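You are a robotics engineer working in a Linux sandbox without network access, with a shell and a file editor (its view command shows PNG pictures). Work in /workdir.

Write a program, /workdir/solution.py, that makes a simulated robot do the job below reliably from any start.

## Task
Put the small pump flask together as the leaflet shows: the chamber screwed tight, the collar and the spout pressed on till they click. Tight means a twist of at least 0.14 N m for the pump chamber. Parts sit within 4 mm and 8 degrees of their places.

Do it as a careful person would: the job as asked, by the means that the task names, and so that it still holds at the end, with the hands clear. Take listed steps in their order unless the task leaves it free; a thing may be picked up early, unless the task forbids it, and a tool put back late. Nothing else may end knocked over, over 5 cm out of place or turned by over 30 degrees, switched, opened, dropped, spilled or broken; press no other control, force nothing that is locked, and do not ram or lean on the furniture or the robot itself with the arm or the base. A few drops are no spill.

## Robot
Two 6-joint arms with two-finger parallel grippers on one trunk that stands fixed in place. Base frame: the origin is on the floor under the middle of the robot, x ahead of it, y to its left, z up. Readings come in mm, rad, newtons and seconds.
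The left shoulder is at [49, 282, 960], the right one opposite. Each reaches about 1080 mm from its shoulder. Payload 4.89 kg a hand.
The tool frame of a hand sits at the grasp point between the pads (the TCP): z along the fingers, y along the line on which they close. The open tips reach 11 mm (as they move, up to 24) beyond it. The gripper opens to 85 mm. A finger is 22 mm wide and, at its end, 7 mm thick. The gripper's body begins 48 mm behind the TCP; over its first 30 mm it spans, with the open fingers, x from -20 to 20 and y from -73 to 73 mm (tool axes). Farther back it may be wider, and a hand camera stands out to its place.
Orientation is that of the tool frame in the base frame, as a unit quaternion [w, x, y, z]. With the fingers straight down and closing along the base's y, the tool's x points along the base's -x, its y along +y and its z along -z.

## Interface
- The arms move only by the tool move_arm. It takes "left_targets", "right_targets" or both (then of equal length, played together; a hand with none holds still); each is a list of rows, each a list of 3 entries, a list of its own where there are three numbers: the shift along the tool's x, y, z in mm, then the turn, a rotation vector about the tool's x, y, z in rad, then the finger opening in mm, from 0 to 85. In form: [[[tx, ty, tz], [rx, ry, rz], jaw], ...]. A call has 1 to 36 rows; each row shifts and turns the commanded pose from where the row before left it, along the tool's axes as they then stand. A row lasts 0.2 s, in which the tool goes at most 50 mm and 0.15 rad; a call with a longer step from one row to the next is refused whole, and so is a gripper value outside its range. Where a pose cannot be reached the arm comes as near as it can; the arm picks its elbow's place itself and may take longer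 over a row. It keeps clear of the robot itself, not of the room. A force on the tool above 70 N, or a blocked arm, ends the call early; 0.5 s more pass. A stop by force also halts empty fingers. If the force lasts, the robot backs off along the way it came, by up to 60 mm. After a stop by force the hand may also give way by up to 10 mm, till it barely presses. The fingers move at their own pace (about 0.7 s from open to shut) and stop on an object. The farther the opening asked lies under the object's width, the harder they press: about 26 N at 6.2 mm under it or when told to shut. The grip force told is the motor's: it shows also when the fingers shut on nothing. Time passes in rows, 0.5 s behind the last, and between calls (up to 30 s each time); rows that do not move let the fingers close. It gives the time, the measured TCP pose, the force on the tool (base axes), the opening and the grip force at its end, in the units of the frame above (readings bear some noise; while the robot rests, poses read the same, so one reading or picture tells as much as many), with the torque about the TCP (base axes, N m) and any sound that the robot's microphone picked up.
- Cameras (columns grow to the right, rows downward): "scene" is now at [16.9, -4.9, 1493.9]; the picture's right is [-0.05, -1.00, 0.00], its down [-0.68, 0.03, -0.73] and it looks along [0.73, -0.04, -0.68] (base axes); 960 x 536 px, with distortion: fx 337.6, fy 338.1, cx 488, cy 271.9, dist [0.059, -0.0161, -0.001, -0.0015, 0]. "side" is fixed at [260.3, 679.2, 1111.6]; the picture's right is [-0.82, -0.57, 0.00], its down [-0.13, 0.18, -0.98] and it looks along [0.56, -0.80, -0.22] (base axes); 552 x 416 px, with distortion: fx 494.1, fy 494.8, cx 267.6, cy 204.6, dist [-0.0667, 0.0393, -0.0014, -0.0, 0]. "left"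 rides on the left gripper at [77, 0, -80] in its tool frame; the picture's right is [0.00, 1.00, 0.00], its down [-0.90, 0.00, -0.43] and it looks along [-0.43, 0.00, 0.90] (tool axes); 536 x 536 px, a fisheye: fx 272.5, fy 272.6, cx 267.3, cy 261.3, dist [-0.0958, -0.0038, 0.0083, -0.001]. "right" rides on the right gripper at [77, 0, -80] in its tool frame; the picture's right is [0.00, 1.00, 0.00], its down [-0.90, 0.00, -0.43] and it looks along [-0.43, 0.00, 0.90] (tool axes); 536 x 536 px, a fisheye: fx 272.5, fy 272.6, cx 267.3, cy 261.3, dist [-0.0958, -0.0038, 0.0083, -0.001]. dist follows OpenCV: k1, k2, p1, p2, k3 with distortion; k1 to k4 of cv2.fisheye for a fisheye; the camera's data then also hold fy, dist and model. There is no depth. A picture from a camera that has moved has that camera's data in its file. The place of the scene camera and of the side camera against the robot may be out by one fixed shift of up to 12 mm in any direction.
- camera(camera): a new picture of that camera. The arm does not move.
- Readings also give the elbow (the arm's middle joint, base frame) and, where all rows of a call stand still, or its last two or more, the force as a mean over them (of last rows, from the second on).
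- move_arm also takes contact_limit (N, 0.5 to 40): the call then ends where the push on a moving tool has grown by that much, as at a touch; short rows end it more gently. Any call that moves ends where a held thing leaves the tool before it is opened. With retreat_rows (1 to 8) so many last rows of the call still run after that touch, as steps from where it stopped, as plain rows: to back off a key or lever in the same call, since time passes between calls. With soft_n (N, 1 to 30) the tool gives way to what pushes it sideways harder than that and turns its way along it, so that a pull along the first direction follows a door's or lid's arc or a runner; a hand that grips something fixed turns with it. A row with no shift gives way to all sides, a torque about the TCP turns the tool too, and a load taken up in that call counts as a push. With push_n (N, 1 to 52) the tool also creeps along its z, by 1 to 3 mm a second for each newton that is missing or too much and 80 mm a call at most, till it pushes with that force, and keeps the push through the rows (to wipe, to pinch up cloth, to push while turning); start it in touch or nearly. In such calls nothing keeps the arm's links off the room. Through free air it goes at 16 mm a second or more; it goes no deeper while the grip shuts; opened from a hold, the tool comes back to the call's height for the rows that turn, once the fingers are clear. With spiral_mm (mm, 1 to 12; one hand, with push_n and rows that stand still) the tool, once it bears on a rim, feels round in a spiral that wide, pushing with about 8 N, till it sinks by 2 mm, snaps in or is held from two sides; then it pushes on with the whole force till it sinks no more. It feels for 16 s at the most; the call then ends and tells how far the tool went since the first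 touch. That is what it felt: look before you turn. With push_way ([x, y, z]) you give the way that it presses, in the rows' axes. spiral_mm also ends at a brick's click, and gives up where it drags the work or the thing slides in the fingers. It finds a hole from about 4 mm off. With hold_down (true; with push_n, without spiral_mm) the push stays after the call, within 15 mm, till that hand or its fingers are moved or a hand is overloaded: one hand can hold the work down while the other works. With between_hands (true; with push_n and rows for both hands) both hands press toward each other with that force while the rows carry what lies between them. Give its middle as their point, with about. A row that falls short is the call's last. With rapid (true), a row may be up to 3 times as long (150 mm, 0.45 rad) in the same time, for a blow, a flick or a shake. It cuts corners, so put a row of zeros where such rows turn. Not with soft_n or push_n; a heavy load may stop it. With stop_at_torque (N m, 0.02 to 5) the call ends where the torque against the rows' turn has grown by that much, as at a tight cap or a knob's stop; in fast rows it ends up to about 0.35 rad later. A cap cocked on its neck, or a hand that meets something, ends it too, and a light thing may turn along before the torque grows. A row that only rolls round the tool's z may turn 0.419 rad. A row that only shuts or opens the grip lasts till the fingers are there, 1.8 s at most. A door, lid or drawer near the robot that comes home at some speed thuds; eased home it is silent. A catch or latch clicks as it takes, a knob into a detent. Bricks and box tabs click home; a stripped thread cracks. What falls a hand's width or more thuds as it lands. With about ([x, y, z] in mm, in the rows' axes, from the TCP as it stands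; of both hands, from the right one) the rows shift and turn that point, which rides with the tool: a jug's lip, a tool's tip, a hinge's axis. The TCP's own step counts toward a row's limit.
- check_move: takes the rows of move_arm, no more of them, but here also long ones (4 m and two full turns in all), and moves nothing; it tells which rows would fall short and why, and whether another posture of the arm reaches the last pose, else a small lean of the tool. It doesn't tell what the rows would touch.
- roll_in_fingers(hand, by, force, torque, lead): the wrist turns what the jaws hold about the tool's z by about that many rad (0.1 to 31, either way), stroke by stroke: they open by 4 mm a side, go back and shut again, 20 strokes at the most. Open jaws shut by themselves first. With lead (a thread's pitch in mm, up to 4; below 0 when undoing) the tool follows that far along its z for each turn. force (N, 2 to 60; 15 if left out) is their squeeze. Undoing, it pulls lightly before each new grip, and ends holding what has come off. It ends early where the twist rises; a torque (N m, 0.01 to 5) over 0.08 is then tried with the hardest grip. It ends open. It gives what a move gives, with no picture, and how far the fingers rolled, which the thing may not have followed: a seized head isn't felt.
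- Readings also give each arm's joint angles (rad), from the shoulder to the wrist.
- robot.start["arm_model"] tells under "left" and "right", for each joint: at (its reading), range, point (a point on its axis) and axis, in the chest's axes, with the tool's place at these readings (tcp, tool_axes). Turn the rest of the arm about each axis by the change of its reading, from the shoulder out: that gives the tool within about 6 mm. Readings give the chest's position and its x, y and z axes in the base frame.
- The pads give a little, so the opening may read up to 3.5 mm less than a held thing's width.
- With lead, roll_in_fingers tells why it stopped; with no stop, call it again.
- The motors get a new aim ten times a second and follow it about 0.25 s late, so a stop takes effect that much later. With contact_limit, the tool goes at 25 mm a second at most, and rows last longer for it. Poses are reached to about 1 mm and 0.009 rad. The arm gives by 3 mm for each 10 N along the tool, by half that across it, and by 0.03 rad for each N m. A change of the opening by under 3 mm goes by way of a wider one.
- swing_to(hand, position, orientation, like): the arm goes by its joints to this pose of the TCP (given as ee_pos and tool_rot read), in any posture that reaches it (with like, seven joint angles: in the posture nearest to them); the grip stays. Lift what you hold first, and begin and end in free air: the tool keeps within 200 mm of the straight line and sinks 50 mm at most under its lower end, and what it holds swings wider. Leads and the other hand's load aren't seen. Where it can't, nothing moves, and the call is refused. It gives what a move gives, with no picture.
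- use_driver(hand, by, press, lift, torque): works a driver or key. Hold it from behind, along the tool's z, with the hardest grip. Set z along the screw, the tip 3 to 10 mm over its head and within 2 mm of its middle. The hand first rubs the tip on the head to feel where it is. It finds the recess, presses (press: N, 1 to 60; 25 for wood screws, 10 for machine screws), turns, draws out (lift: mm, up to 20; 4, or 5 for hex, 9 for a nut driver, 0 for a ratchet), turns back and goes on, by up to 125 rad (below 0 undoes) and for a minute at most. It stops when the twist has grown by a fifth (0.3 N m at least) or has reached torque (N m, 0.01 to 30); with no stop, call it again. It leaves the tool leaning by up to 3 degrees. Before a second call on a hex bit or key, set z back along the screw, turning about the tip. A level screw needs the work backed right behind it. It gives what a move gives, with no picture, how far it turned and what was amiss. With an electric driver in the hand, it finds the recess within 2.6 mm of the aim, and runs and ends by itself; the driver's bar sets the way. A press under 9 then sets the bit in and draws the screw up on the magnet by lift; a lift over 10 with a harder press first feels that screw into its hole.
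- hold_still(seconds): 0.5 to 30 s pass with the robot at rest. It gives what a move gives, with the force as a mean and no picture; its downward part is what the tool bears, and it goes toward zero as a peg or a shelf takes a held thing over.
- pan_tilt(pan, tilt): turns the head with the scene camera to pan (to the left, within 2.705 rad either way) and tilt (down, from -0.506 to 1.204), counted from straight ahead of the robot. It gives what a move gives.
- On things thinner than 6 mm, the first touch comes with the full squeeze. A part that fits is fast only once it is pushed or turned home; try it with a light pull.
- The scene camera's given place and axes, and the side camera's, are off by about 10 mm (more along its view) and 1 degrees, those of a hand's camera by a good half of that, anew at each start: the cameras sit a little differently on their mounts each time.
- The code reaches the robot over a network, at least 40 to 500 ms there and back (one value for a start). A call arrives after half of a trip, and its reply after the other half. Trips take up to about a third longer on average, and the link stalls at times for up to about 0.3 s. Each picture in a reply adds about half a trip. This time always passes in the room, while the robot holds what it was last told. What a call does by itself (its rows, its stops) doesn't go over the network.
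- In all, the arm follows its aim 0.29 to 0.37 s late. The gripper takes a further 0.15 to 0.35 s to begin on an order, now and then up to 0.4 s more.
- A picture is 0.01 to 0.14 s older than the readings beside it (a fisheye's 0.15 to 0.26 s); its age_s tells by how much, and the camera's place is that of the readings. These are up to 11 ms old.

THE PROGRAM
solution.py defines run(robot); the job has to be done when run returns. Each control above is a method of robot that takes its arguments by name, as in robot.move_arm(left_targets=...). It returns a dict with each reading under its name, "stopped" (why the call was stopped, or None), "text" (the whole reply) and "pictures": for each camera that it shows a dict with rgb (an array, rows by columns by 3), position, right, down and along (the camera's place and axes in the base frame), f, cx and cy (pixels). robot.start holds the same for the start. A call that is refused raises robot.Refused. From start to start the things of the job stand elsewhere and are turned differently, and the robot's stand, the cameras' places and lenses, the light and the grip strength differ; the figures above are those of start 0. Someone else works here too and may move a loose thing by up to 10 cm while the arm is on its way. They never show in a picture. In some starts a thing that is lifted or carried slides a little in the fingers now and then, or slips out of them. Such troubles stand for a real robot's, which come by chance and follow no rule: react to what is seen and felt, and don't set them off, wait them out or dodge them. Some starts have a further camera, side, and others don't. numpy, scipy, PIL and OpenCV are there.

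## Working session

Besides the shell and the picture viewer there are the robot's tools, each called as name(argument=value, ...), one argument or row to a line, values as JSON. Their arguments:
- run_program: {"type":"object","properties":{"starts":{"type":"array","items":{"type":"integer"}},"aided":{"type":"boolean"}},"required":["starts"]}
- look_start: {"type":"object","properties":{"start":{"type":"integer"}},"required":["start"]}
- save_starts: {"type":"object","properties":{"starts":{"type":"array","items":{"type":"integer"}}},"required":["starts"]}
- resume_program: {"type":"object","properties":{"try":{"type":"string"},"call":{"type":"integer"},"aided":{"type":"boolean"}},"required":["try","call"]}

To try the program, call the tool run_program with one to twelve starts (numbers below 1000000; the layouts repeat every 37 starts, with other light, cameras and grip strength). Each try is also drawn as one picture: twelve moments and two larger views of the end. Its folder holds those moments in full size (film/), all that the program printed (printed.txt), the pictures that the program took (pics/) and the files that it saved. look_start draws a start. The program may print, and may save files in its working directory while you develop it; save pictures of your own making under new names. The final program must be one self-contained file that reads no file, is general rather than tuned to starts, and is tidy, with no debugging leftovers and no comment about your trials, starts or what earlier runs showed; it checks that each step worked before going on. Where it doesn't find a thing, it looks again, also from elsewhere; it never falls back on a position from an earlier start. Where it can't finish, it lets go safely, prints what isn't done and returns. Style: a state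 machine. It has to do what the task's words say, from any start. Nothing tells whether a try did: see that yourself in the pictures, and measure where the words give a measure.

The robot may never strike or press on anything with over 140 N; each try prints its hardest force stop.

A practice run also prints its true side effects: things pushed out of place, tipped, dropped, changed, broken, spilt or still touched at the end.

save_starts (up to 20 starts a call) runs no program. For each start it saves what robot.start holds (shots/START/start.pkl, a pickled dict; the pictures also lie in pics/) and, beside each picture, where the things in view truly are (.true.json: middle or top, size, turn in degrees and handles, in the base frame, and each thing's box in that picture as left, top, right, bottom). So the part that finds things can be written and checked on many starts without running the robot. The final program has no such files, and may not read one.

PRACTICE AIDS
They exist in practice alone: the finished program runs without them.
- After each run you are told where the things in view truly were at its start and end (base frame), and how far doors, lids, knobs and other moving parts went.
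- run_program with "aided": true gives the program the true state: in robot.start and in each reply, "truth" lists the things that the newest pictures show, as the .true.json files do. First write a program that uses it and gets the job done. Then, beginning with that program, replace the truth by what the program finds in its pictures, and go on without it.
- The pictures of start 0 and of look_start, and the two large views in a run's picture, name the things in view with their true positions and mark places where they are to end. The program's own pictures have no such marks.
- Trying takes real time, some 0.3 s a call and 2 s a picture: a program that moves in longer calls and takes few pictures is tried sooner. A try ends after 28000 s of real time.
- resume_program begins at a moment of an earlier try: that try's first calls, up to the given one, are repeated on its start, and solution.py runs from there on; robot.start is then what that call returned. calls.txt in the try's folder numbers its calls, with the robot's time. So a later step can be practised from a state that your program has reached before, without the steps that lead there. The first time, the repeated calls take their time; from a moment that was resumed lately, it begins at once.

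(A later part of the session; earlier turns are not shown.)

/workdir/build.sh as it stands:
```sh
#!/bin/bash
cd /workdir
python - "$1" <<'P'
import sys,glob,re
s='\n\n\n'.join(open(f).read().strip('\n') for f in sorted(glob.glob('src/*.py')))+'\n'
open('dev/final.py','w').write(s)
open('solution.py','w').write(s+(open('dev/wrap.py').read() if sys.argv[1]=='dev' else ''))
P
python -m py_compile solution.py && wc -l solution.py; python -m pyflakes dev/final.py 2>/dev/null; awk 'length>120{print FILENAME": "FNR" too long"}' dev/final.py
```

```bash
cd /workdir; awk '/== screw/{p=1} /== approach/{if(p){exit}} p' runs/018_start11/log.txt | cut -c1-150 | grep -E "stop_at|w 5|==|->" | tail -50; grep -E "NOTE|plan" runs/018_start11/log.txt
```

```text
== screw chamber @94
  #99 [270] l 3r  [815.8, 8.0, 936.8] y31 p19 F [-0.6  0.7  0.2] Tz 0.02 w 57.8  
  #100 [272] l 3r  [816.3, 8.1, 936.6] y31 p19 F [-3.2  0.7  3.2] Tz 0.01 w 57.8  
  #101 [278] l 24r stop_at [822.4, 15.2, 936.1] y-89 p19 F [1.7 2.4 5.2] Tz 0.07 w 57.8  
  #105 [289] l 3r  [816.1, 7.0, 936.6] y32 p20 F [ 0.7 -1.5  0.5] Tz -0.01 w 58.2  
  #106 [291] l 3r  [816.2, 6.6, 936.4] y32 p20 F [ 0.5 -2.9  6.9] Tz -0.01 w 58.2  
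  #107 [297] l 24r stop_at [821.6, 17.8, 936.2] y-88 p20 F [0.6 3.5 6.8] Tz 0.06 w 58.2  
  #111 [307] l 3r  [816.3, 7.1, 936.0] y31 p20 F [0.1 0.3 0.2] Tz 0.03 w 57.3  
  #112 [309] l 3r  [816.3, 7.1, 935.9] y32 p20 F [-0.4 -0.2  5. ] Tz 0.0 w 57.3  
  #113 [315] l 24r stop_at [820.8, 17.0, 935.1] y-88 p20 F [1.8 1.7 7. ] Tz 0.04 w 57.3  
  #117 [326] l 3r  [815.5, 6.7, 934.3] y31 p20 F [ 0.6 -1.5  0.1] Tz -0.03 w 57.8  
  #118 [328] l 3r  [815.5, 6.3, 934.2] y31 p20 F [-0.2 -3.8  5.3] Tz -0.04 w 57.8  
  #119 [334] l 24r stop_at [822.0, 18.9, 932.8] y-88 p20 F [2.5 0.5 4.4] Tz 0.07 w 57.8  
  #123 [345] l 3r  [816.2, 6.4, 932.9] y32 p20 F [-0.6  0.7  0.2] Tz -0.01 w 57.8  
  #124 [346] l 3r  [816.0, 6.5, 932.8] y32 p20 F [-1.8  1.4  4.7] Tz 0.02 w 57.8  
  #125 [352] l 24r stop_at [822.3, 16.9, 932.4] y-88 p20 F [1.  1.5 3.1] Tz 0.06 w 57.8  
  #129 [363] l 3r  [816.8, 6.7, 932.8] y32 p20 F [-0.4  0.4  0.1] Tz -0.01 w 57.1  
  #130 [364] l 3r  [816.8, 6.7, 932.8] y32 p20 F [-0.7 -0.2  5.6] Tz -0.02 w 57.1  
  #131 [370] l 24r stop_at [822.2, 16.6, 931.9] y-88 p20 F [2.9 3.1 5.8] Tz 0.04 w 57.1  
  #135 [381] l 3r  [815.8, 5.5, 930.9] y32 p20 F [ 0.2 -0.1  0.1] Tz -0.03 w 57.9  
  #136 [383] l 3r  [815.8, 5.6, 930.9] y32 p20 F [-3.2 -2.2  5.6] Tz 0.03 w 57.9  
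  #137 [389] l 24r stop_at [820.7, 18.4, 930.5] y-88 p20 F [3.3 0.  7. ] Tz 0.08 w 57.9  
  #141 [401] l 3r  [816.1, 6.4, 930.8] y31 p20 F [ 0.6 -1.9  1.4] Tz 0.0 w 58.3  
  #142 [402] l 3r  [816.1, 5.8, 930.5] y31 p20 F [ 1.4 -2.2  5.3] Tz -0.03 w 58.3  
  #143 [407] l 24r stop_at [814.5, 13.4, 929.8] y-43 p20 F [ 0.5 -1.1  1.4] Tz -0.14 w 58.3 the torque grew by the amount asked; the 
  #144 [409] l 4r  [814.5, 13.4, 929.7] y-43 p20 F [-0.8  0.2  8.8] Tz -0.15 w 58.3  
  #145 [410] l 3r  [814.6, 13.5, 929.6] y-44 p21 F [-1.2  0.7 11.7] Tz 0.19 w 58.3  
  #146 [412] l 3r  [814.8, 13.8, 929.6] y-47 p21 F [-1.3 -0.4 11.1] Tz 0.17 w 58.3  
  #147 [414] l 3r  [815.0, 13.9, 929.6] y-48 p21 F [-0.4 -1.9 11.3] Tz 0.22 w 58.3  
  #148 [416] l 3r  [815.2, 14.2, 929.4] y-50 p21 F [ 1.8 -0.3 11.8] Tz 0.26 w 58.3  
  #149 [417] l 3r  [815.4, 14.4, 929.4] y-52 p21 F [ 1.5 -0.4 11. ] Tz 0.28 w 58.3  
  #150 [419] l 2r  [815.4, 14.4, 929.4] y-52 p21 F [1.5 0.  3.1] Tz 0.23 w 58.3  
== release chamber @150
== check chamber @152
   -> flask err [-0.3 -0.1 -0. ] y7 TRUE [ -0.7  -0.5 143. ] 0 flask yaw -89.0 cpu 0
   plan left [754.8 202.2 781.9] y-17 p20 cost 32
   plan right [713.9 -67.2 785.6] y28 p20 cost 33
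   plan right [ 799.4 -144.4  787.9] y20 p20 cost 35
   plan right [ 698.5 -204.2  773.2] y19 p20 cost 29
   plan right [ 854.2 -224.   766.3] y14 p20 cost 37
   plan left [694.4  29.4 771.7] y-79 p20 cost 39
NOTE The flask is together.
```

```bash
cd /workdir && ./build.sh dev
```

```text
1461 solution.py
```

run_program(
  starts=[2,7,10,12,13,14,16,18],
  aided=true,
)

```text
start 2: the program ran to its end; ended at 822 s after 371 calls; force stops 0; side effects: none; picture: runs/019_start2/film.png
truly, at the start (base frame, mm): small pump flask middle [819.0, -9.0, 817.0], turned -79.0 degrees; neck gasket middle [707.0, 100.0, 747.0], turned -98.0 degrees; short siphon middle [840.0, 269.0, 827.0], turned -88.0 degrees; air valve middle [743.0, 235.0, 756.0], turned -87.0 degrees; pump spring middle [818.0, -229.0, 757.0], turned -72.0 degrees; pump bellows middle [836.0, -156.0, 760.0], turned -100.0 degrees; red plunger middle [729.0, -225.0, 752.0], turned -75.0 degrees; pump chamber middle [851.0, 166.0, 764.0], turned -124.0 degrees; top collar middle [948.0, -175.0, 751.0], turned -94.0 degrees; flask spout middle [707.0, 23.0, 751.0], turned -159.0 degrees; wooden valve holder middle [743.0, 235.0, 748.0], turned -87.0 degrees
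truly, at the end (base frame, mm): small pump flask middle [819.0, -9.0, 817.0], turned -76.0 degrees; neck gasket middle [814.0, 9.0, 891.0], turned -72.0 degrees; short siphon middle [815.0, 9.0, 843.0], turned -107.0 degrees; air valve middle [814.0, 9.0, 916.0], turned -99.0 degrees; pump spring middle [814.0, 9.0, 924.0], turned -57.0 degrees; pump bellows middle [815.0, 9.0, 926.0], turned -90.0 degrees; red plunger middle [815.0, 10.0, 954.0], turned -57.0 degrees; pump chamber middle [815.0, 9.0, 907.0], turned 45.0 degrees; top collar middle [815.0, 9.0, 943.0], turned -95.0 degrees; flask spout middle [709.0, 17.0, 751.0], turned -159.0 degrees; wooden valve holder middle [743.0, 235.0, 748.0], turned -87.0 degrees; new seal middle [780.0, 440.0, 744.0], turned 180.0 degrees; wooden siphon holder middle [840.0, 269.0, 770.0], turned -88.0 degrees; black thumb nut middle [745.0, 530.0, 747.0], turned 180.0 degrees; brass ring nut middle [920.0, 380.0, 746.0], turned 180.0 degrees
Not fitted: spout

start 7: the program ran to its end; ended at 1024 s after 314 calls; force stops 0; side effects: none; picture: runs/019_start7/film.png
truly, at the start (base frame, mm): small pump flask middle [899.0, -6.0, 817.0], turned -101.0 degrees; neck gasket middle [718.0, 8.0, 747.0], turned -108.0 degrees; short siphon middle [895.0, 232.0, 827.0], turned -102.0 degrees; air valve middle [712.0, 250.0, 756.0], turned -102.0 degrees; pump spring middle [729.0, -109.0, 757.0], turned -97.0 degrees; pump bellows middle [847.0, -149.0, 760.0], turned -73.0 degrees; red plunger middle [769.0, -209.0, 752.0], turned -71.0 degrees; pump chamber middle [899.0, 130.0, 764.0], turned -84.0 degrees; top collar middle [938.0, -197.0, 751.0], turned -85.0 degrees; flask spout middle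 [782.0, -12.0, 751.0], turned -168.0 degrees; wooden valve holder middle [712.0, 250.0, 748.0], turned -102.0 degrees
truly, at the end (base frame, mm): small pump flask middle [899.0, -6.0, 817.0], turned -101.0 degrees; neck gasket middle [789.0, -105.0, 747.0], turned -134.0 degrees; short siphon middle [895.0, 232.0, 827.0], turned -102.0 degrees; air valve middle [712.0, 250.0, 756.0], turned -102.0 degrees; pump spring middle [724.0, -111.0, 757.0], turned -96.0 degrees; pump bellows middle [848.0, -149.0, 760.0], turned -73.0 degrees; red plunger middle [769.0, -209.0, 752.0], turned -71.0 degrees; pump chamber middle [899.0, 130.0, 764.0], turned -84.0 degrees; top collar middle [938.0, -197.0, 751.0], turned -85.0 degrees; flask spout middle [782.0, -12.0, 751.0], turned -168.0 degrees; wooden valve holder middle [712.0, 250.0, 748.0], turned -102.0 degrees; new seal middle [780.0, 440.0, 744.0], turned 180.0 degrees; black thumb nut middle [745.0, 530.0, 747.0], turned 180.0 degrees; wooden siphon holder middle [895.0, 232.0, 770.0], turned -102.0 degrees; brass ring nut middle [920.0, 380.0, 746.0], turned 180.0 degrees
Not fitted: gasket, siphon, chamber, valve, spring, bellows, plunger, collar, spout

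start 10: the program ran to its end; ended at 658 s after 302 calls; force stops 0; side effects: none; picture: runs/019_start10/film.png
truly, at the start (base frame, mm): small pump flask middle [843.0, -8.0, 817.0], turned -87.0 degrees; neck gasket middle [723.0, 119.0, 747.0], turned -120.0 degrees; short siphon middle [834.0, 253.0, 827.0], turned -122.0 degrees; air valve middle [740.0, 208.0, 756.0], turned -124.0 degrees; pump spring middle [710.0, -151.0, 757.0], turned -91.0 degrees; pump bellows middle [793.0, -135.0, 760.0], turned -99.0 degrees; red plunger middle [769.0, -234.0, 752.0], turned -119.0 degrees; pump chamber middle [863.0, 129.0, 764.0], turned -106.0 degrees; top collar middle [860.0, -225.0, 751.0], turned -88.0 degrees; flask spout middle [716.0, -16.0, 751.0], turned -153.0 degrees; wooden valve holder middle [740.0, 208.0, 748.0], turned -124.0 degrees
truly, at the end (base frame, mm): small pump flask middle [841.0, -10.0, 817.0], turned -94.0 degrees; neck gasket middle [843.0, 9.0, 891.0], turned -131.0 degrees; short siphon middle [843.0, 9.0, 843.0], turned -143.0 degrees; air valve middle [843.0, 10.0, 916.0], turned -134.0 degrees; pump spring middle [844.0, 9.0, 924.0], turned -85.0 degrees; pump bellows middle [843.0, 9.0, 926.0], turned -93.0 degrees; red plunger middle [842.0, 8.0, 954.0], turned -105.0 degrees; pump chamber middle [843.0, 9.0, 907.0], turned 91.0 degrees; top collar middle [843.0, 9.0, 943.0], turned -73.0 degrees; flask spout middle [779.0, 13.0, 891.0], turned -93.0 degrees; wooden valve holder middle [740.0, 208.0, 748.0], turned -124.0 degrees; new seal middle [780.0, 440.0, 744.0], turned 180.0 degrees; wooden siphon holder middle [834.0, 253.0, 770.0], turned -122.0 degrees; black thumb nut middle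 [745.0, 530.0, 747.0], turned 180.0 degrees
The flask is together.

start 12: the program ran to its end; ended at 647 s after 304 calls; force stops 0; side effects: none; picture: runs/019_start12/film.png
truly, at the start (base frame, mm): small pump flask middle [866.0, -1.0, 817.0], turned -103.0 degrees; neck gasket middle [747.0, 70.0, 747.0], turned -68.0 degrees; short siphon middle [878.0, 220.0, 827.0], turned -102.0 degrees; air valve middle [772.0, 240.0, 756.0], turned -89.0 degrees; pump spring middle [755.0, -137.0, 757.0], turned -82.0 degrees; pump bellows middle [822.0, -132.0, 760.0], turned -94.0 degrees; red plunger middle [772.0, -209.0, 752.0], turned -101.0 degrees; pump chamber middle [856.0, 130.0, 764.0], turned -93.0 degrees; top collar middle [938.0, -163.0, 751.0], turned -94.0 degrees; flask spout middle [722.0, -58.0, 751.0], turned 153.0 degrees
truly, at the end (base frame, mm): small pump flask middle [867.0, 0.0, 817.0], turned -107.0 degrees; neck gasket middle [872.0, 18.0, 891.0], turned -71.0 degrees; short siphon middle [871.0, 18.0, 843.0], turned -120.0 degrees; air valve middle [871.0, 18.0, 916.0], turned -102.0 degrees; pump spring middle [873.0, 18.0, 924.0], turned -76.0 degrees; pump bellows middle [872.0, 18.0, 926.0], turned -87.0 degrees; red plunger middle [872.0, 18.0, 954.0], turned -89.0 degrees; pump chamber middle [872.0, 18.0, 907.0], turned 106.0 degrees; top collar middle [872.0, 18.0, 943.0], turned -81.0 degrees; flask spout middle [811.0, 37.0, 891.0], turned -108.0 degrees; wooden valve holder middle [772.0, 240.0, 748.0], turned -89.0 degrees; new seal middle [780.0, 440.0, 744.0], turned 180.0 degrees; black thumb nut middle [745.0, 530.0, 747.0], turned 180.0 degrees; wooden siphon holder middle [878.0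, 220.0, 770.0], turned -102.0 degrees
The flask is together.

start 13: the program crashed; ended at 265 s after 89 calls; force stops 0; side effects: none; picture: runs/019_start13/film.png
truly, at the start (base frame, mm): small pump flask middle [864.0, -1.0, 817.0], turned -85.0 degrees; neck gasket middle [695.0, 84.0, 747.0], turned -109.0 degrees; short siphon middle [883.0, 260.0, 827.0], turned -108.0 degrees; air valve middle [729.0, 192.0, 756.0], turned -103.0 degrees; pump spring middle [748.0, -92.0, 757.0], turned -73.0 degrees; pump bellows middle [866.0, -135.0, 760.0], turned -78.0 degrees; red plunger middle [767.0, -247.0, 752.0], turned -97.0 degrees; pump chamber middle [885.0, 133.0, 764.0], turned -95.0 degrees; top collar middle [894.0, -229.0, 751.0], turned -94.0 degrees; flask spout middle [748.0, 6.0, 751.0], turned 179.0 degrees; wooden valve holder middle [729.0, 192.0, 748.0], turned -103.0 degrees
truly, at the end (base frame, mm): small pump flask middle [864.0, -1.0, 817.0], turned -84.0 degrees; neck gasket middle [862.0, 18.0, 891.0], turned -106.0 degrees; short siphon middle [883.0, 260.0, 827.0], turned -108.0 degrees; air valve middle [729.0, 192.0, 756.0], turned -103.0 degrees; pump spring middle [748.0, -92.0, 757.0], turned -73.0 degrees; pump bellows middle [866.0, -135.0, 760.0], turned -78.0 degrees; red plunger middle [767.0, -247.0, 752.0], turned -97.0 degrees; pump chamber middle [885.0, 133.0, 764.0], turned -95.0 degrees; top collar middle [894.0, -229.0, 751.0], turned -94.0 degrees; flask spout middle [748.0, 6.0, 751.0], turned 179.0 degrees; wooden siphon holder middle [883.0, 260.0, 770.0], turned -108.0 degrees; wooden valve holder middle [729.0, 192.0, 748.0], turned -103.0 degrees; new seal middle [780.0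, 440.0, 744.0], turned 180.0 degrees; brass ring nut middle [920.0, 380.0, 746.0], turned 180.0 degrees; flask leaflet middle [1050.0, 149.0, 883.0], turned -89.0 degrees; black thumb nut middle [745.0, 530.0, 747.0], turned 180.0 degrees
Traceback (most recent call last):
  File "solution.py", line 1460, in run
    try: p.job.run()
         ~~~~~~~~~^^
  File "solution.py", line 964, in run
    state = state()
  File "solution.py", line 1423, in g
    try: return f(j, *a)
                ~^^^^^^^
  File "solution.py", line 1133, in survey
    self.find_parts(every_view)
    ~~~~~~~~~~~~~~~^^^^^^^^^^^^
  File "solution.py", line 1165, in find_parts
    self.find(name, views, grid(TABLE_X, TABLE_Y, 2 + SHAPES[name].radius / 30))
    ~~~~~~~~~^^^^^^^^^^^^^^^^^^^^^^^^^^^^^^^^^^^^^^^^^^^^^^^^^^^^^^^^^^^^^^^^^^^
  File "solution.py", line 1019, in find
    found, score = best_of(views, self.poses_of(name), places, self.in_front(name))
                   ~~~~~~~^^^^^^^^^^^^^^^^^^^^^^^^^^^^^^^^^^^^^^^^^^^^^^^^^^^^^^^^^
  File "solution.py", line 622, in best_of
    finds = [search(views, pose, places, others) for pose in poses]
             ~~~~~~^^^^^^^^^^^^^^^^^^^^^^^^^^^^^
  File "solution.py", line 1439, in search
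    f, sc = _search(views, thing, places, others)
            ~~~~~~~^^^^^^^^^^^^^^^^^^^^^^^^^^^^^^
  File "solution.py", line 591, in search
    return search_lying(views, thing, shifts, others)
  File "solution.py", line 614, in search_lying
    finds = [refined(views, ranked(rough, around((0, 0), 4.5, 1.5), range(-12, 13, 3))[0], others)
                            ~~~~~~^^^^^^^^^^^^^^^^^^^^^^^^^^^^^^^^^^^^^^^^^^^^^^^^^^^^
  File "solution.py", line 610, in ranked
    scores = [consensus([sweep(view, pose, shifts, others) for view in views]) for pose in poses]
                         ~~~~~^^^^^^^^^^^^^^^^^^^^^^^^^^^^
  File "solution.py", line 521, in sweep
    for number in np.unique(tiles[seen]):
                            ~~~~~^^^^^^
IndexError: boolean index did not match indexed array along axis 1; size of axis is 6 but size of corresponding boolean axis is 3

start 14: the program ran to its end; ended at 749 s after 336 calls; force stops 0; side effects: none; picture: runs/019_start14/film.png
truly, at the start (base frame, mm): small pump flask middle [840.0, -10.0, 817.0], turned -103.0 degrees; neck gasket middle [689.0, 137.0, 747.0], turned -92.0 degrees; short siphon middle [876.0, 227.0, 827.0], turned -71.0 degrees; air valve middle [726.0, 213.0, 756.0], turned -69.0 degrees; pump spring middle [686.0, -150.0, 757.0], turned -63.0 degrees; pump bellows middle [816.0, -152.0, 760.0], turned -85.0 degrees; red plunger middle [702.0, -219.0, 752.0], turned -98.0 degrees; pump chamber middle [843.0, 126.0, 764.0], turned -84.0 degrees; top collar middle [857.0, -236.0, 751.0], turned -81.0 degrees; flask spout middle [716.0, 37.0, 751.0], turned -140.0 degrees; wooden valve holder middle [726.0, 213.0, 748.0], turned -69.0 degrees; wooden siphon holder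 middle [876.0, 227.0, 770.0], turned -71.0 degrees
truly, at the end (base frame, mm): small pump flask middle [837.0, -8.0, 817.0], turned -130.0 degrees; neck gasket middle [848.0, 6.0, 891.0], turned -137.0 degrees; short siphon middle [848.0, 6.0, 843.0], turned -114.0 degrees; air valve middle [848.0, 5.0, 916.0], turned -79.0 degrees; pump spring middle [849.0, 6.0, 924.0], turned -56.0 degrees; pump bellows middle [849.0, 6.0, 926.0], turned -74.0 degrees; red plunger middle [848.0, 6.0, 954.0], turned -87.0 degrees; pump chamber middle [848.0, 6.0, 907.0], turned 77.0 degrees; top collar middle [848.0, 6.0, 943.0], turned -66.0 degrees; flask spout middle [800.0, 47.0, 891.0], turned -131.0 degrees; wooden valve holder middle [726.0, 213.0, 748.0], turned -69.0 degrees; new seal middle [780.0, 440.0, 744.0], turned 180.0 degrees; black thumb nut middle [745.0, 530.0, 747.0], turned 180.0 degrees; wooden siphon holder middle [876.0, 227.0, 770.0], turned -71.0 degrees
The flask is together.

start 16: the program ran to its end; ended at 517 s after 137 calls; force stops 0; side effects: none; picture: runs/019_start16/film.png
truly, at the start (base frame, mm): small pump flask middle [838.0, -7.0, 817.0], turned -83.0 degrees; neck gasket middle [719.0, 143.0, 747.0], turned -79.0 degrees; short siphon middle [863.0, 254.0, 827.0], turned -79.0 degrees; air valve middle [705.0, 210.0, 756.0], turned -100.0 degrees; pump spring middle [808.0, -192.0, 757.0], turned -100.0 degrees; pump bellows middle [866.0, -147.0, 760.0], turned -91.0 degrees; red plunger middle [710.0, -204.0, 752.0], turned -119.0 degrees; pump chamber middle [824.0, 159.0, 764.0], turned -114.0 degrees; top collar middle [908.0, -233.0, 751.0], turned -83.0 degrees; flask spout middle [737.0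, -38.0, 751.0], turned -168.0 degrees; wooden valve holder middle [705.0, 210.0, 748.0], turned -100.0 degrees
truly, at the end (base frame, mm): small pump flask middle [899.0, 181.0, 809.0], turned -35.0 degrees; neck gasket middle [851.0, 6.0, 747.0], turned -58.0 degrees; short siphon middle [855.0, 364.0, 827.0], turned -99.0 degrees; air valve middle [705.0, 210.0, 756.0], turned -100.0 degrees; pump spring middle [808.0, -192.0, 757.0], turned -100.0 degrees; pump bellows middle [866.0, -147.0, 760.0], turned -91.0 degrees; red plunger middle [710.0, -204.0, 752.0], turned -119.0 degrees; pump chamber middle [729.0, 32.0, 764.0], turned 63.0 degrees; top collar middle [908.0, -233.0, 751.0], turned -83.0 degrees; flask spout middle [737.0, -38.0, 751.0], turned -168.0 degrees; wooden valve holder middle [705.0, 210.0, 748.0], turned -100.0 degrees; new seal middle [780.0, 440.0, 744.0], turned 180.0 degrees; black thumb nut middle [745.0, 530.0, 747.0], turned -180.0 degrees; wooden siphon holder middle [858.0, 366.0, 770.0], turned -115.0 degrees
Not fitted: gasket, siphon, chamber, valve, spring, bellows, plunger, collar, spout

start 18: the program ran to its end; ended at 672 s after 309 calls; force stops 0; side effects: none; picture: runs/019_start18/film.png
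truly, at the start (base frame, mm): small pump flask middle [887.0, 1.0, 817.0], turned -83.0 degrees; neck gasket middle [776.0, 71.0, 747.0], turned -83.0 degrees; short siphon middle [876.0, 250.0, 827.0], turned -104.0 degrees; air valve middle [789.0, 187.0, 756.0], turned -85.0 degrees; pump spring middle [785.0, -103.0, 757.0], turned -106.0 degrees; pump bellows middle [822.0, -169.0, 760.0], turned -103.0 degrees; red plunger middle [747.0, -239.0, 752.0], turned -108.0 degrees; pump chamber middle [883.0, 138.0, 764.0], turned -126.0 degrees; top collar middle [903.0, -231.0, 751.0], turned -95.0 degrees; flask spout middle [711.0, -5.0, 751.0], turned 178.0 degrees; wooden valve holder middle [789.0, 187.0, 748.0], turned -85.0 degrees; wooden siphon holder middle [876.0, 250.0, 770.0], turned -104.0 degrees; new seal middle [780.0, 440.0, 744.0], turned 180.0 degrees
truly, at the end (base frame, mm): small pump flask middle [874.0, 6.0, 817.0], turned -109.0 degrees; neck gasket middle [880.0, 24.0, 891.0], turned -109.0 degrees; short siphon middle [880.0, 24.0, 843.0], turned -146.0 degrees; air valve middle [881.0, 24.0, 916.0], turned -118.0 degrees; pump spring middle [881.0, 24.0, 924.0], turned -104.0 degrees; pump bellows middle [881.0, 23.0, 926.0], turned -93.0 degrees; red plunger middle [881.0, 23.0, 954.0], turned -95.0 degrees; pump chamber middle [880.0, 23.0, 907.0], turned 35.0 degrees; top collar middle [880.0, 23.0, 943.0], turned -78.0 degrees; flask spout middle [820.0, 43.0, 891.0], turned -108.0 degrees; new seal middle [780.0, 440.0, 744.0], turned 180.0 degrees; wooden valve holder middle [789.0, 187.0, 748.0], turned -85.0 degrees; black thumb nut middle [745.0, 530.0, 747.0], turned 180.0 degrees; wooden siphon holder middle [876.0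, 250.0, 770.0], turned -104.0 degrees
The flask is together.
```

```bash
cd /workdir; grep -v "^  #.* pic " runs/019_start16/log.txt | cut -c1-210 | sed -n '1,75p'
```

```text
== survey gasket @0
  #1 [2] l 8r  [601.2, 332.6, 1060.7] y-0 p10 F [-0.2  0.3 -0.4] Tz 0.04 w 85.2  
  #2 [5] r 9r  [742.8, -235.9, 1049.1] y0 p0 F [ 0.5  0.5 -0.2] Tz -0.01 w 85.7  
  #4 [9] r 11r  [808.0, -168.5, 961.0] y-60 p5 F [ 0.5  0.  -0. ] Tz -0.05 w 85.7  
  #6 [13] r 14r  [799.4, -146.5, 959.8] y20 p20 F [-0.1  0.2  0.1] Tz -0.03 w 85.7  
  #8 [17] r 13r  [809.4, -104.8, 959.8] y90 p5 F [ 0.  -0.2 -0.1] Tz -0.01 w 85.7  
  #10 [21] r 14r  [602.2, -328.9, 1057.9] y-0 p10 F [-0.3 -0.2 -0.1] Tz 0.0 w 85.7  
  #11 [23] l 8r  [737.1, 233.5, 1050.8] y-0 p0 F [ 0.3 -0.2  0.2] Tz -0.03 w 85.2  
  #13 [27] l 11r  [810.9, 169.8, 959.8] y60 p5 F [ 0.1  0.1 -0.1] Tz 0.0 w 85.2  
  #15 [31] l 14r  [801.7, 144.2, 959.6] y-20 p20 F [ 0.1 -0.3 -0.3] Tz 0.0 w 85.2  
  #17 [35] l 13r  [808.6, 104.5, 960.2] y-90 p5 F [0.2 0.  0.3] Tz -0.02 w 85.2  
     seek flask 0.37 [836.2  13.  740. ] y-172 
     seek plunger 0.77 [ 709.5 -205.3  740. ] y0 
     seek gasket 0.63 [718.5 143.1 740. ] y0 
     seek valve 0.56 [704.8 209.8 747. ] y0 
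     seek collar 0.46 [ 908.9 -234.   740. ] y-0 
     seek bellows 0.46 [ 866.7 -147.2  740. ] y-0 
     seek chamber 0.41 [823.8 159.3 740. ] y0 
     seek flask 0.38 [836.7  11.3 740. ] y-172 
     seek plunger 0.77 [ 710.2 -204.8  740. ] y0 
     seek valve 0.59 [704.7 210.  747. ] y0 
     seek bellows 0.50 [ 866.3 -147.4  740. ] y0 
     seek chamber 0.41 [824.4 159.3 740. ] y0 
     seek collar 0.47 [ 908.  -233.5  740. ] y-0 
     seek gasket 0.63 [718.4 143.  740. ] y0 
     seek siphon 0.40 [864. 255. 754.] y0 
     seek spout 0.26 [741.6 -58.8 740. ] y102 
     seek spring 0.28 [ 809.4 -192.1  740. ] y-0 
   -> flask err [ 0.9 -0.1  0. ] y1 plunger err [ 0.2 -0.8  0. ] valve err [-0.3  0.   0. ] bellows err [ 0.3 -0.4  0. ] chamber err [0.4 0.3 0. ] collar err [ 0.  -0.5  0. ] gasket err [-0.6 -0.   0. ] siphon 
   mounts [-1.2  0.8 12.6 -0.7  0.1  0.1] [ 3.6  3.7 -9.6 -0.2 -0.2  0.7]
== approach gasket @18
   plan left [714.8 147.6 768.6] y-53 p20 cost 35
  #20 [68] l 9r  [715.5, 150.2, 957.9] y-53 p20 F [-0.7  0.2 -0.4] Tz 0.02 w 62.3  
     seek gasket 0.73 [718.7 143.2 740. ] y0 
   -> flask err [ 0.9 -0.1  0. ] y1 gasket err [-0.3  0.2  0. ] cpu 1
== descend gasket @21
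  #22 [76] l 29r contact [713.2, 145.2, 824.9] y-53 p20 F [-0.2  0.2 -0.1] Tz 0.03 w 62.3  
     seek gasket 0.68 [719.1 142.4 740. ] y0 
   -> flask err [ 0.9 -0.1  0. ] y1 gasket err [ 0.1 -0.6  0. ] cpu 0
== grasp gasket @23
  #24 [79] l 8r contact [715.3, 147.9, 798.8] y-53 p20 F [-0.1 -0.3  0. ] Tz 0.01 w 62.3  
  #25 [82] l 13r contact [715.9, 147.5, 769.0] y-53 p20 F [ 0.  -0.3 -0.1] Tz 0.0 w 62.3  
  #26 [85] l 3r  [715.9, 147.7, 768.9] y-53 p20 F [ 0.1  0.2 -0. ] Tz -0.02 w 47.3  
  #28 [87] l 5r  [714.8, 147.6, 783.4] y-53 p20 F [ 0.   0.2 -0.2] Tz -0.07 w 47.3  
  #29 [89] l 5r  [715.0, 146.5, 828.1] y-53 p20 F [ 0.1  0.4 -0.3] Tz -0.02 w 47.3  
   -> flask err [ 0.9 -0.1  0. ] y1 gasket err [ 1.4 -1.7 -0.8] cpu 0
== carry gasket @29
  #31 [92] l 7r  [716.0, 145.6, 965.2] y-53 p20 F [1.6 0.7 0.1] Tz 0.01 w 47.3  
  #32 [94] l 8r  [828.2, 15.5, 965.6] y-28 p20 F [ 0.4 -0.5 -0.1] Tz -0.03 w 47.3  
     seek flask 0.48 [836.3  12.1 740. ] y-172 
   -> flask err [0.5 0.7 0. ] y1 gasket err [ 2.  -1.2 -0.2] cpu 1
== aim gasket @33
  #34 [97] l 3r  [830.3, 15.3, 964.6] y-27 p19 F [-0.1  0.3 -0.2] Tz 0.01 w 47.3  
  #35 [100] l 10r contact [830.9, 17.1, 926.9] y-28 p19 F [ 0.  -0.1 -0.1] Tz 0.02 w 47.3  
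  #36 [102] l 4r contact [830.9, 15.9, 930.2] y-27 p19 F [ 0.1  0.2 -0.3] Tz -0.02 w 47.3  
     seek flask 0.47 [836.2  11.7 740. ] y-172 
  #38 [105] l 7r contact [828.8, 13.9, 925.8] y-28 p19 F [ 0.1 -0.2 -0. ] Tz 0.01 w 47.3  
   -> flask err [0.5 0.4 0. ] y1 gasket err [ 1.9 -0.6 -0. ] tilt 1 cpu 0
== insert gasket @38
  #39 [107] l 19r contact [829.1, 15.0, 921.2] y-28 p19 F [ 0.8  0.1 -0.8] Tz 0.0 w 47.3 the force on the tool changed by as much 
  #40 [124] l 3r push_n,spiral_,push_wa [829.5, 14.9, 916.5] y-26 p19 F [ 1.9 -1.1  6.7] Tz -0.06 w 47.3  {'the left tool went since the first touch': [-0.1, 0.2, -3.8]}
== release gasket @40
  #41 [127] l 3r  [829.7, 14.5, 916.7] y-26 p19 F [ 0.1 -0.4  0.1] Tz 0.01 w 56.3  
  #42 [129] l 9r  [828.5, 14.4, 962.7] y-27 p19 F [-0.  -0.   0.4] Tz 0.03 w 56.3  
== check gasket @42
     seek flask 0.49 [834.4  12.6 740. ] y-172 
     seek gasket 0.44 [838.5   9.3 884. ] y-172 
   -> flask err [0.  0.3 0. ] y0 gasket err [ 4.5 -2.7  2. ] tilt 13 TRUE [ -0.4  -0.3 142. ] 13 flask yaw -82.0 cpu 0
NOTE gasket: it is not home
== recover gasket @43
  #44 [134] l 15r contact [828.9, 14.5, 1006.1] y-27 p19 F [0.1 0.  0.7] Tz 0.01 w 56.3  
== approach gasket @44
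   plan left [834.3  13.3 912.6] y-43 p20 cost 120
  #46 [136] l 5r  [835.3, 13.7, 959.5] y-43 p20 F [ 0.4 -0.5 -0.4] Tz -0.02 w 56.3  
     seek gasket 0.45 [837.9   9.2 884. ] y-172 
```

```bash
cd /workdir && for r in 2 7 10 12 13 14 18; do echo "-- $r: " $(grep NOTE runs/019_start$r/log.txt | cut -c6-110 | tr '\n' '|' | cut -c1-900); done; cat runs/019_start16/printed.txt | head
```

```text
-- 2:  spout: the hand met something on its way|spout: the hand met something on its way|spout: the hand met something on its way|spout: the hand met something on its way|spout: the hand met something on its way|spout: the hand met something on its way|[748] MOVED plunger [814.0, 9.0, 954.0] -61.0 -> [823.0, 10.0, 956.0] -61.0 2|[748] MOVED collar [815.0, 9.0, 943.0] -95.0 -> [823.0, 10.0, 945.0] -95.0 2|spout: the hand met something on its way|[750] MOVED plunger [823.0, 10.0, 956.0] -61.0 -> [815.0, 9.0, 954.0] -57.0 0|[750] MOVED collar [823.0, 10.0, 945.0] -95.0 -> [815.0, 9.0, 943.0] -95.0 0|[766] MOVED gasket [815.0, 9.0, 891.0] -72.0 -> [823.0, 9.0, 894.0] -72.0 3|[766] MOVED valve [815.0, 8.0, 916.0] -99.0 -> [825.0, 9.0, 919.0] -99.0 3|[766] MOVED spring [815.0, 9.0, 924.0] -56.0 -> [824.0, 10.0, 926.0] -56.0 3|[766] MOVED bellows [815.0, 9.0, 926.0] -88.0 -> [824.0, 10.0, 929.0] -88.0
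-- 7:  gasket: it slipped out of the fingers|gasket: it is not on the flask|gasket: the fingers did not get hold of it|gasket: the fingers did not get hold of it|gasket: the hand met something on its way|gasket: the hand met something on its way|gasket: the fingers did not get hold of it|gasket: the fingers did not get hold of it|gasket: the hand met something on its way|gasket: the hand met something on its way|gasket: the hand met something on its way|Not fitted: gasket, siphon, chamber, valve, spring, bellows, plunger, collar, spout|
-- 10:  The flask is together.|
-- 12:  The flask is together.|
-- 13:  siphon: the siphon is not where it was|siphon: it is nowhere on the table|CRASH Traceback (most recent call last):|
-- 14:  valve: the flask has moved|spring: the fingers did not get hold of it|The flask is together.|
-- 18:  [332] MOVED flask [885.0, -3.0, 817.0] -87.0 -> [876.0, 5.0, 817.0] -107.0 0|valve: the flask has moved|The flask is together.|
Not fitted: gasket, siphon, chamber, valve, spring, bellows, plunger, collar, spout
```

```bash
cd /workdir && grep -v "^  #.* pic " runs/019_start16/log.txt | cut -c1-190 | sed -n '76,150p'
```

```text
   -> flask err [0.  0.3 0. ] y0 gasket err [ 3.9 -2.8  2. ] tilt 13 cpu 0
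== descend gasket @47
  #48 [138] l 4r contact [833.2, 12.6, 967.9] y-43 p20 F [0.2 0.  0.1] Tz -0.01 w 56.3  
     seek gasket 0.46 [838.4   9.3 884. ] y-172 
   -> flask err [0.  0.3 0. ] y0 gasket err [ 4.4 -2.7  2. ] tilt 13 cpu 0
== grasp gasket @49
  #50 [141] l 8r contact [835.2, 13.9, 944.2] y-43 p20 F [ 0.1  0.1 -0. ] Tz 0.0 w 56.3  
  #51 [145] l 13r contact [833.2, 12.3, 911.8] y-43 p20 F [-0.1  0.1  0.1] Tz 0.02 w 56.3  
  #52 [147] l 3r  [833.4, 12.1, 911.9] y-43 p20 F [-0.   1.3  0.1] Tz -0.02 w 48.9  
NOTE [147] MOVED flask [836.0, -6.0, 817.0] -82.0 -> [833.0, -2.0, 831.0] -81.0 4
  #54 [149] l 5r  [834.3, 13.6, 927.0] y-43 p20 F [-0.6  0.4 -6.2] Tz 0.02 w 48.9  
NOTE [149] MOVED flask [833.0, -2.0, 831.0] -81.0 -> [832.0, -3.0, 875.0] -81.0 4
  #55 [151] l 5r  [832.9, 12.4, 970.5] y-43 p20 F [ 0.7 -0.4 -5.7] Tz 0.03 w 48.9  
   -> flask err [  5.3  -2.7 -52. ] y-1 tilt 4 gasket err [ 1.7 -1.1  3.6] tilt 17 cpu 0
== carry gasket @55
NOTE [151] MOVED flask [832.0, -3.0, 875.0] -81.0 -> [836.0, -2.0, 867.0] -65.0 4
  #57 [153] l 4r  [832.3, 14.1, 963.0] y-28 p20 F [ 0.3 -0.  -6.3] Tz -0.03 w 48.9  
     seek flask 0.19 [828.3  12.9 740. ] y-77 
   -> gasket err [2.1 0.4 3. ] tilt 16 cpu 1
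NOTE gasket: the flask is not where it was
== recover gasket @58
NOTE [153] MOVED flask [836.0, -2.0, 867.0] -65.0 -> [835.0, -1.0, 911.0] -65.0 4
  #59 [159] l 15r contact [831.3, 14.5, 1007.0] y-28 p20 F [ 0.2  0.4 -5.7] Tz 0.01 w 48.9  
== survey gasket @59
NOTE [159] MOVED flask [835.0, -1.0, 911.0] -65.0 -> [736.0, 226.0, 955.0] -34.0 8
NOTE [159] MOVED gasket [832.0, 14.0, 991.0] -37.0 -> [732.0, 236.0, 1030.0] -6.0 8
  #60 [162] l 11r  [737.7, 236.3, 1051.7] y0 p0 F [-0.5  0.3 -6.2] Tz 0.02 w 48.2  
NOTE [162] MOVED flask [736.0, 226.0, 955.0] -34.0 -> [823.0, 169.0, 867.0] 26.0 3
NOTE [162] MOVED gasket [732.0, 236.0, 1030.0] -6.0 -> [810.0, 164.0, 942.0] 54.0 3
  #62 [165] l 11r  [812.2, 167.6, 964.0] y60 p5 F [-0.9 -0.1 -2.3] Tz 0.02 w 48.2  
NOTE [165] MOVED flask [823.0, 169.0, 867.0] 26.0 -> [820.0, 130.0, 868.0] -54.0 6
NOTE [165] MOVED gasket [810.0, 164.0, 942.0] 54.0 -> [802.0, 145.0, 940.0] -25.0 6
NOTE [165] MOVED chamber [826.0, 160.0, 766.0] -114.0 -> [835.0, 125.0, 767.0] -178.0 6
  #64 [169] l 14r  [800.2, 145.1, 963.1] y-20 p20 F [0.3 1.3 0.7] Tz 0.06 w 47.8  
NOTE [169] MOVED flask [820.0, 130.0, 868.0] -54.0 -> [804.0, 91.0, 868.0] -124.0 5
NOTE [169] MOVED gasket [802.0, 145.0, 940.0] -25.0 -> [810.0, 110.0, 941.0] -96.0 5
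NOTE [169] MOVED chamber [835.0, 125.0, 767.0] -178.0 -> [809.0, 81.0, 767.0] 111.0 5
  #66 [173] l 13r  [810.0, 105.8, 963.2] y-90 p6 F [ 0.4  0.1 -0.6] Tz 0.02 w 47.8  
     seek flask 0.06 [864.1 257.7 740. ] y-111 
     seek flask 0.05 [1008.8  -14.8  740. ] y-6 
   -> plunger err [ 0.2 -0.8  0. ] valve err [-0.3  0.   0. ] bellows err [ 0.3 -0.4  0. ] chamber err [15.4 78.3  1. ] tilt 5 collar err [ 0.  -0.5  0. ] siphon err [-0. -1.  1.] tilt 3 spo
   mounts [-1.2  0.8 12.6 -0.7  0.1  0.1] [ 3.6  3.7 -9.6 -0.2 -0.2  0.7]
NOTE gasket: the flask is nowhere to be seen
== recover gasket @67
NOTE [173] MOVED flask [804.0, 91.0, 868.0] -124.0 -> [803.0, 103.0, 908.0] -124.0 8
  #68 [198] l 15r contact [810.7, 103.9, 1006.6] y-90 p5 F [ 0.   0.3 -5.8] Tz -0.03 w 47.6  
== survey gasket @68
NOTE [198] MOVED flask [803.0, 103.0, 908.0] -124.0 -> [899.0, 181.0, 809.0] -35.0 90
NOTE [198] MOVED gasket [811.0, 108.0, 983.0] -96.0 -> [754.0, 63.0, 997.0] -29.0 8
NOTE [198] MOVED siphon [864.0, 256.0, 827.0] -79.0 -> [855.0, 364.0, 827.0] -99.0 3
NOTE [198] MOVED chamber [808.0, 81.0, 764.0] 110.0 -> [729.0, 32.0, 764.0] 63.0 0
  #69 [201] l 12r  [759.4, 60.5, 1020.6] y-20 p0 F [-0.1 -0.1 -0.4] Tz 0.02 w 47.4  
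NOTE [201] MOVED gasket [754.0, 63.0, 997.0] -29.0 -> [848.0, 236.0, 966.0] -78.0 2
  #71 [204] l 10r  [848.5, 233.6, 990.4] y-70 p10 F [ 0.4  0.2 -0.2] Tz 0.0 w 47.4  
NOTE [204] MOVED gasket [848.0, 236.0, 966.0] -78.0 -> [725.0, 164.0, 938.0] 21.0 9
  #73 [209] l 16r  [731.5, 167.1, 961.7] y30 p0 F [-0.2 -0.   0.1] Tz 0.01 w 47.4  
NOTE [209] MOVED gasket [725.0, 164.0, 938.0] 21.0 -> [777.0, 261.0, 940.0] -48.0 2
  #75 [213] l 13r  [778.3, 259.8, 964.8] y-40 p10 F [0.1 0.1 0.3] Tz -0.02 w 47.4  
     seek flask 0.11 [756.1  33.1 740. ] y-166 
     seek flask 0.08 [707.8  10.9 740. ] y120 
   -> plunger err [ 0.2 -0.8  0. ] valve err [-0.3  0.   0. ] bellows err [ 0.3 -0.4  0. ] chamber err [ 95.4 127.3   0. ] collar err [ 0.  -0.5  0. ] siphon err [   9. -109.    1.] tilt 3 s
   mounts [-1.2  0.8 12.6 -0.7  0.1  0.1] [ 3.6  3.7 -9.6 -0.2 -0.2  0.7]
NOTE gasket: the flask is nowhere to be seen
== recover gasket @76
  #77 [247] l 15r contact [778.1, 260.6, 1009.7] y-40 p10 F [-0.4  0.2 -0.5] Tz -0.01 w 47.4  
== survey gasket @77
NOTE [247] MOVED gasket [776.0, 262.0, 985.0] -49.0 -> [735.0, 236.0, 1028.0] -9.0 9
  #78 [250] l 9r  [741.6, 235.6, 1051.7] y-0 p0 F [0.1 0.  0.2] Tz 0.03 w 47.4  
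NOTE [250] MOVED gasket [735.0, 236.0, 1028.0] -9.0 -> [806.0, 165.0, 940.0] 52.0 3
  #80 [253] l 11r  [808.6, 169.4, 963.8] y60 p5 F [ 0.2 -0.2 -0.1] Tz 0.0 w 47.4  
NOTE [253] MOVED gasket [806.0, 165.0, 940.0] 52.0 -> [804.0, 145.0, 937.0] -29.0 12
  #82 [257] l 14r  [802.4, 145.5, 961.6] y-20 p20 F [ 0.  -0.5  0.1] Tz 0.0 w 47.4  
NOTE [257] MOVED gasket [804.0, 145.0, 937.0] -29.0 -> [809.0, 110.0, 939.0] -98.0 4
  #84 [261] l 13r  [809.2, 104.8, 963.0] y-90 p5 F [0.1 0.4 0.1] Tz -0.02 w 47.4  
     seek flask 0.08 [702.6  25.6 740. ] y-1 
```

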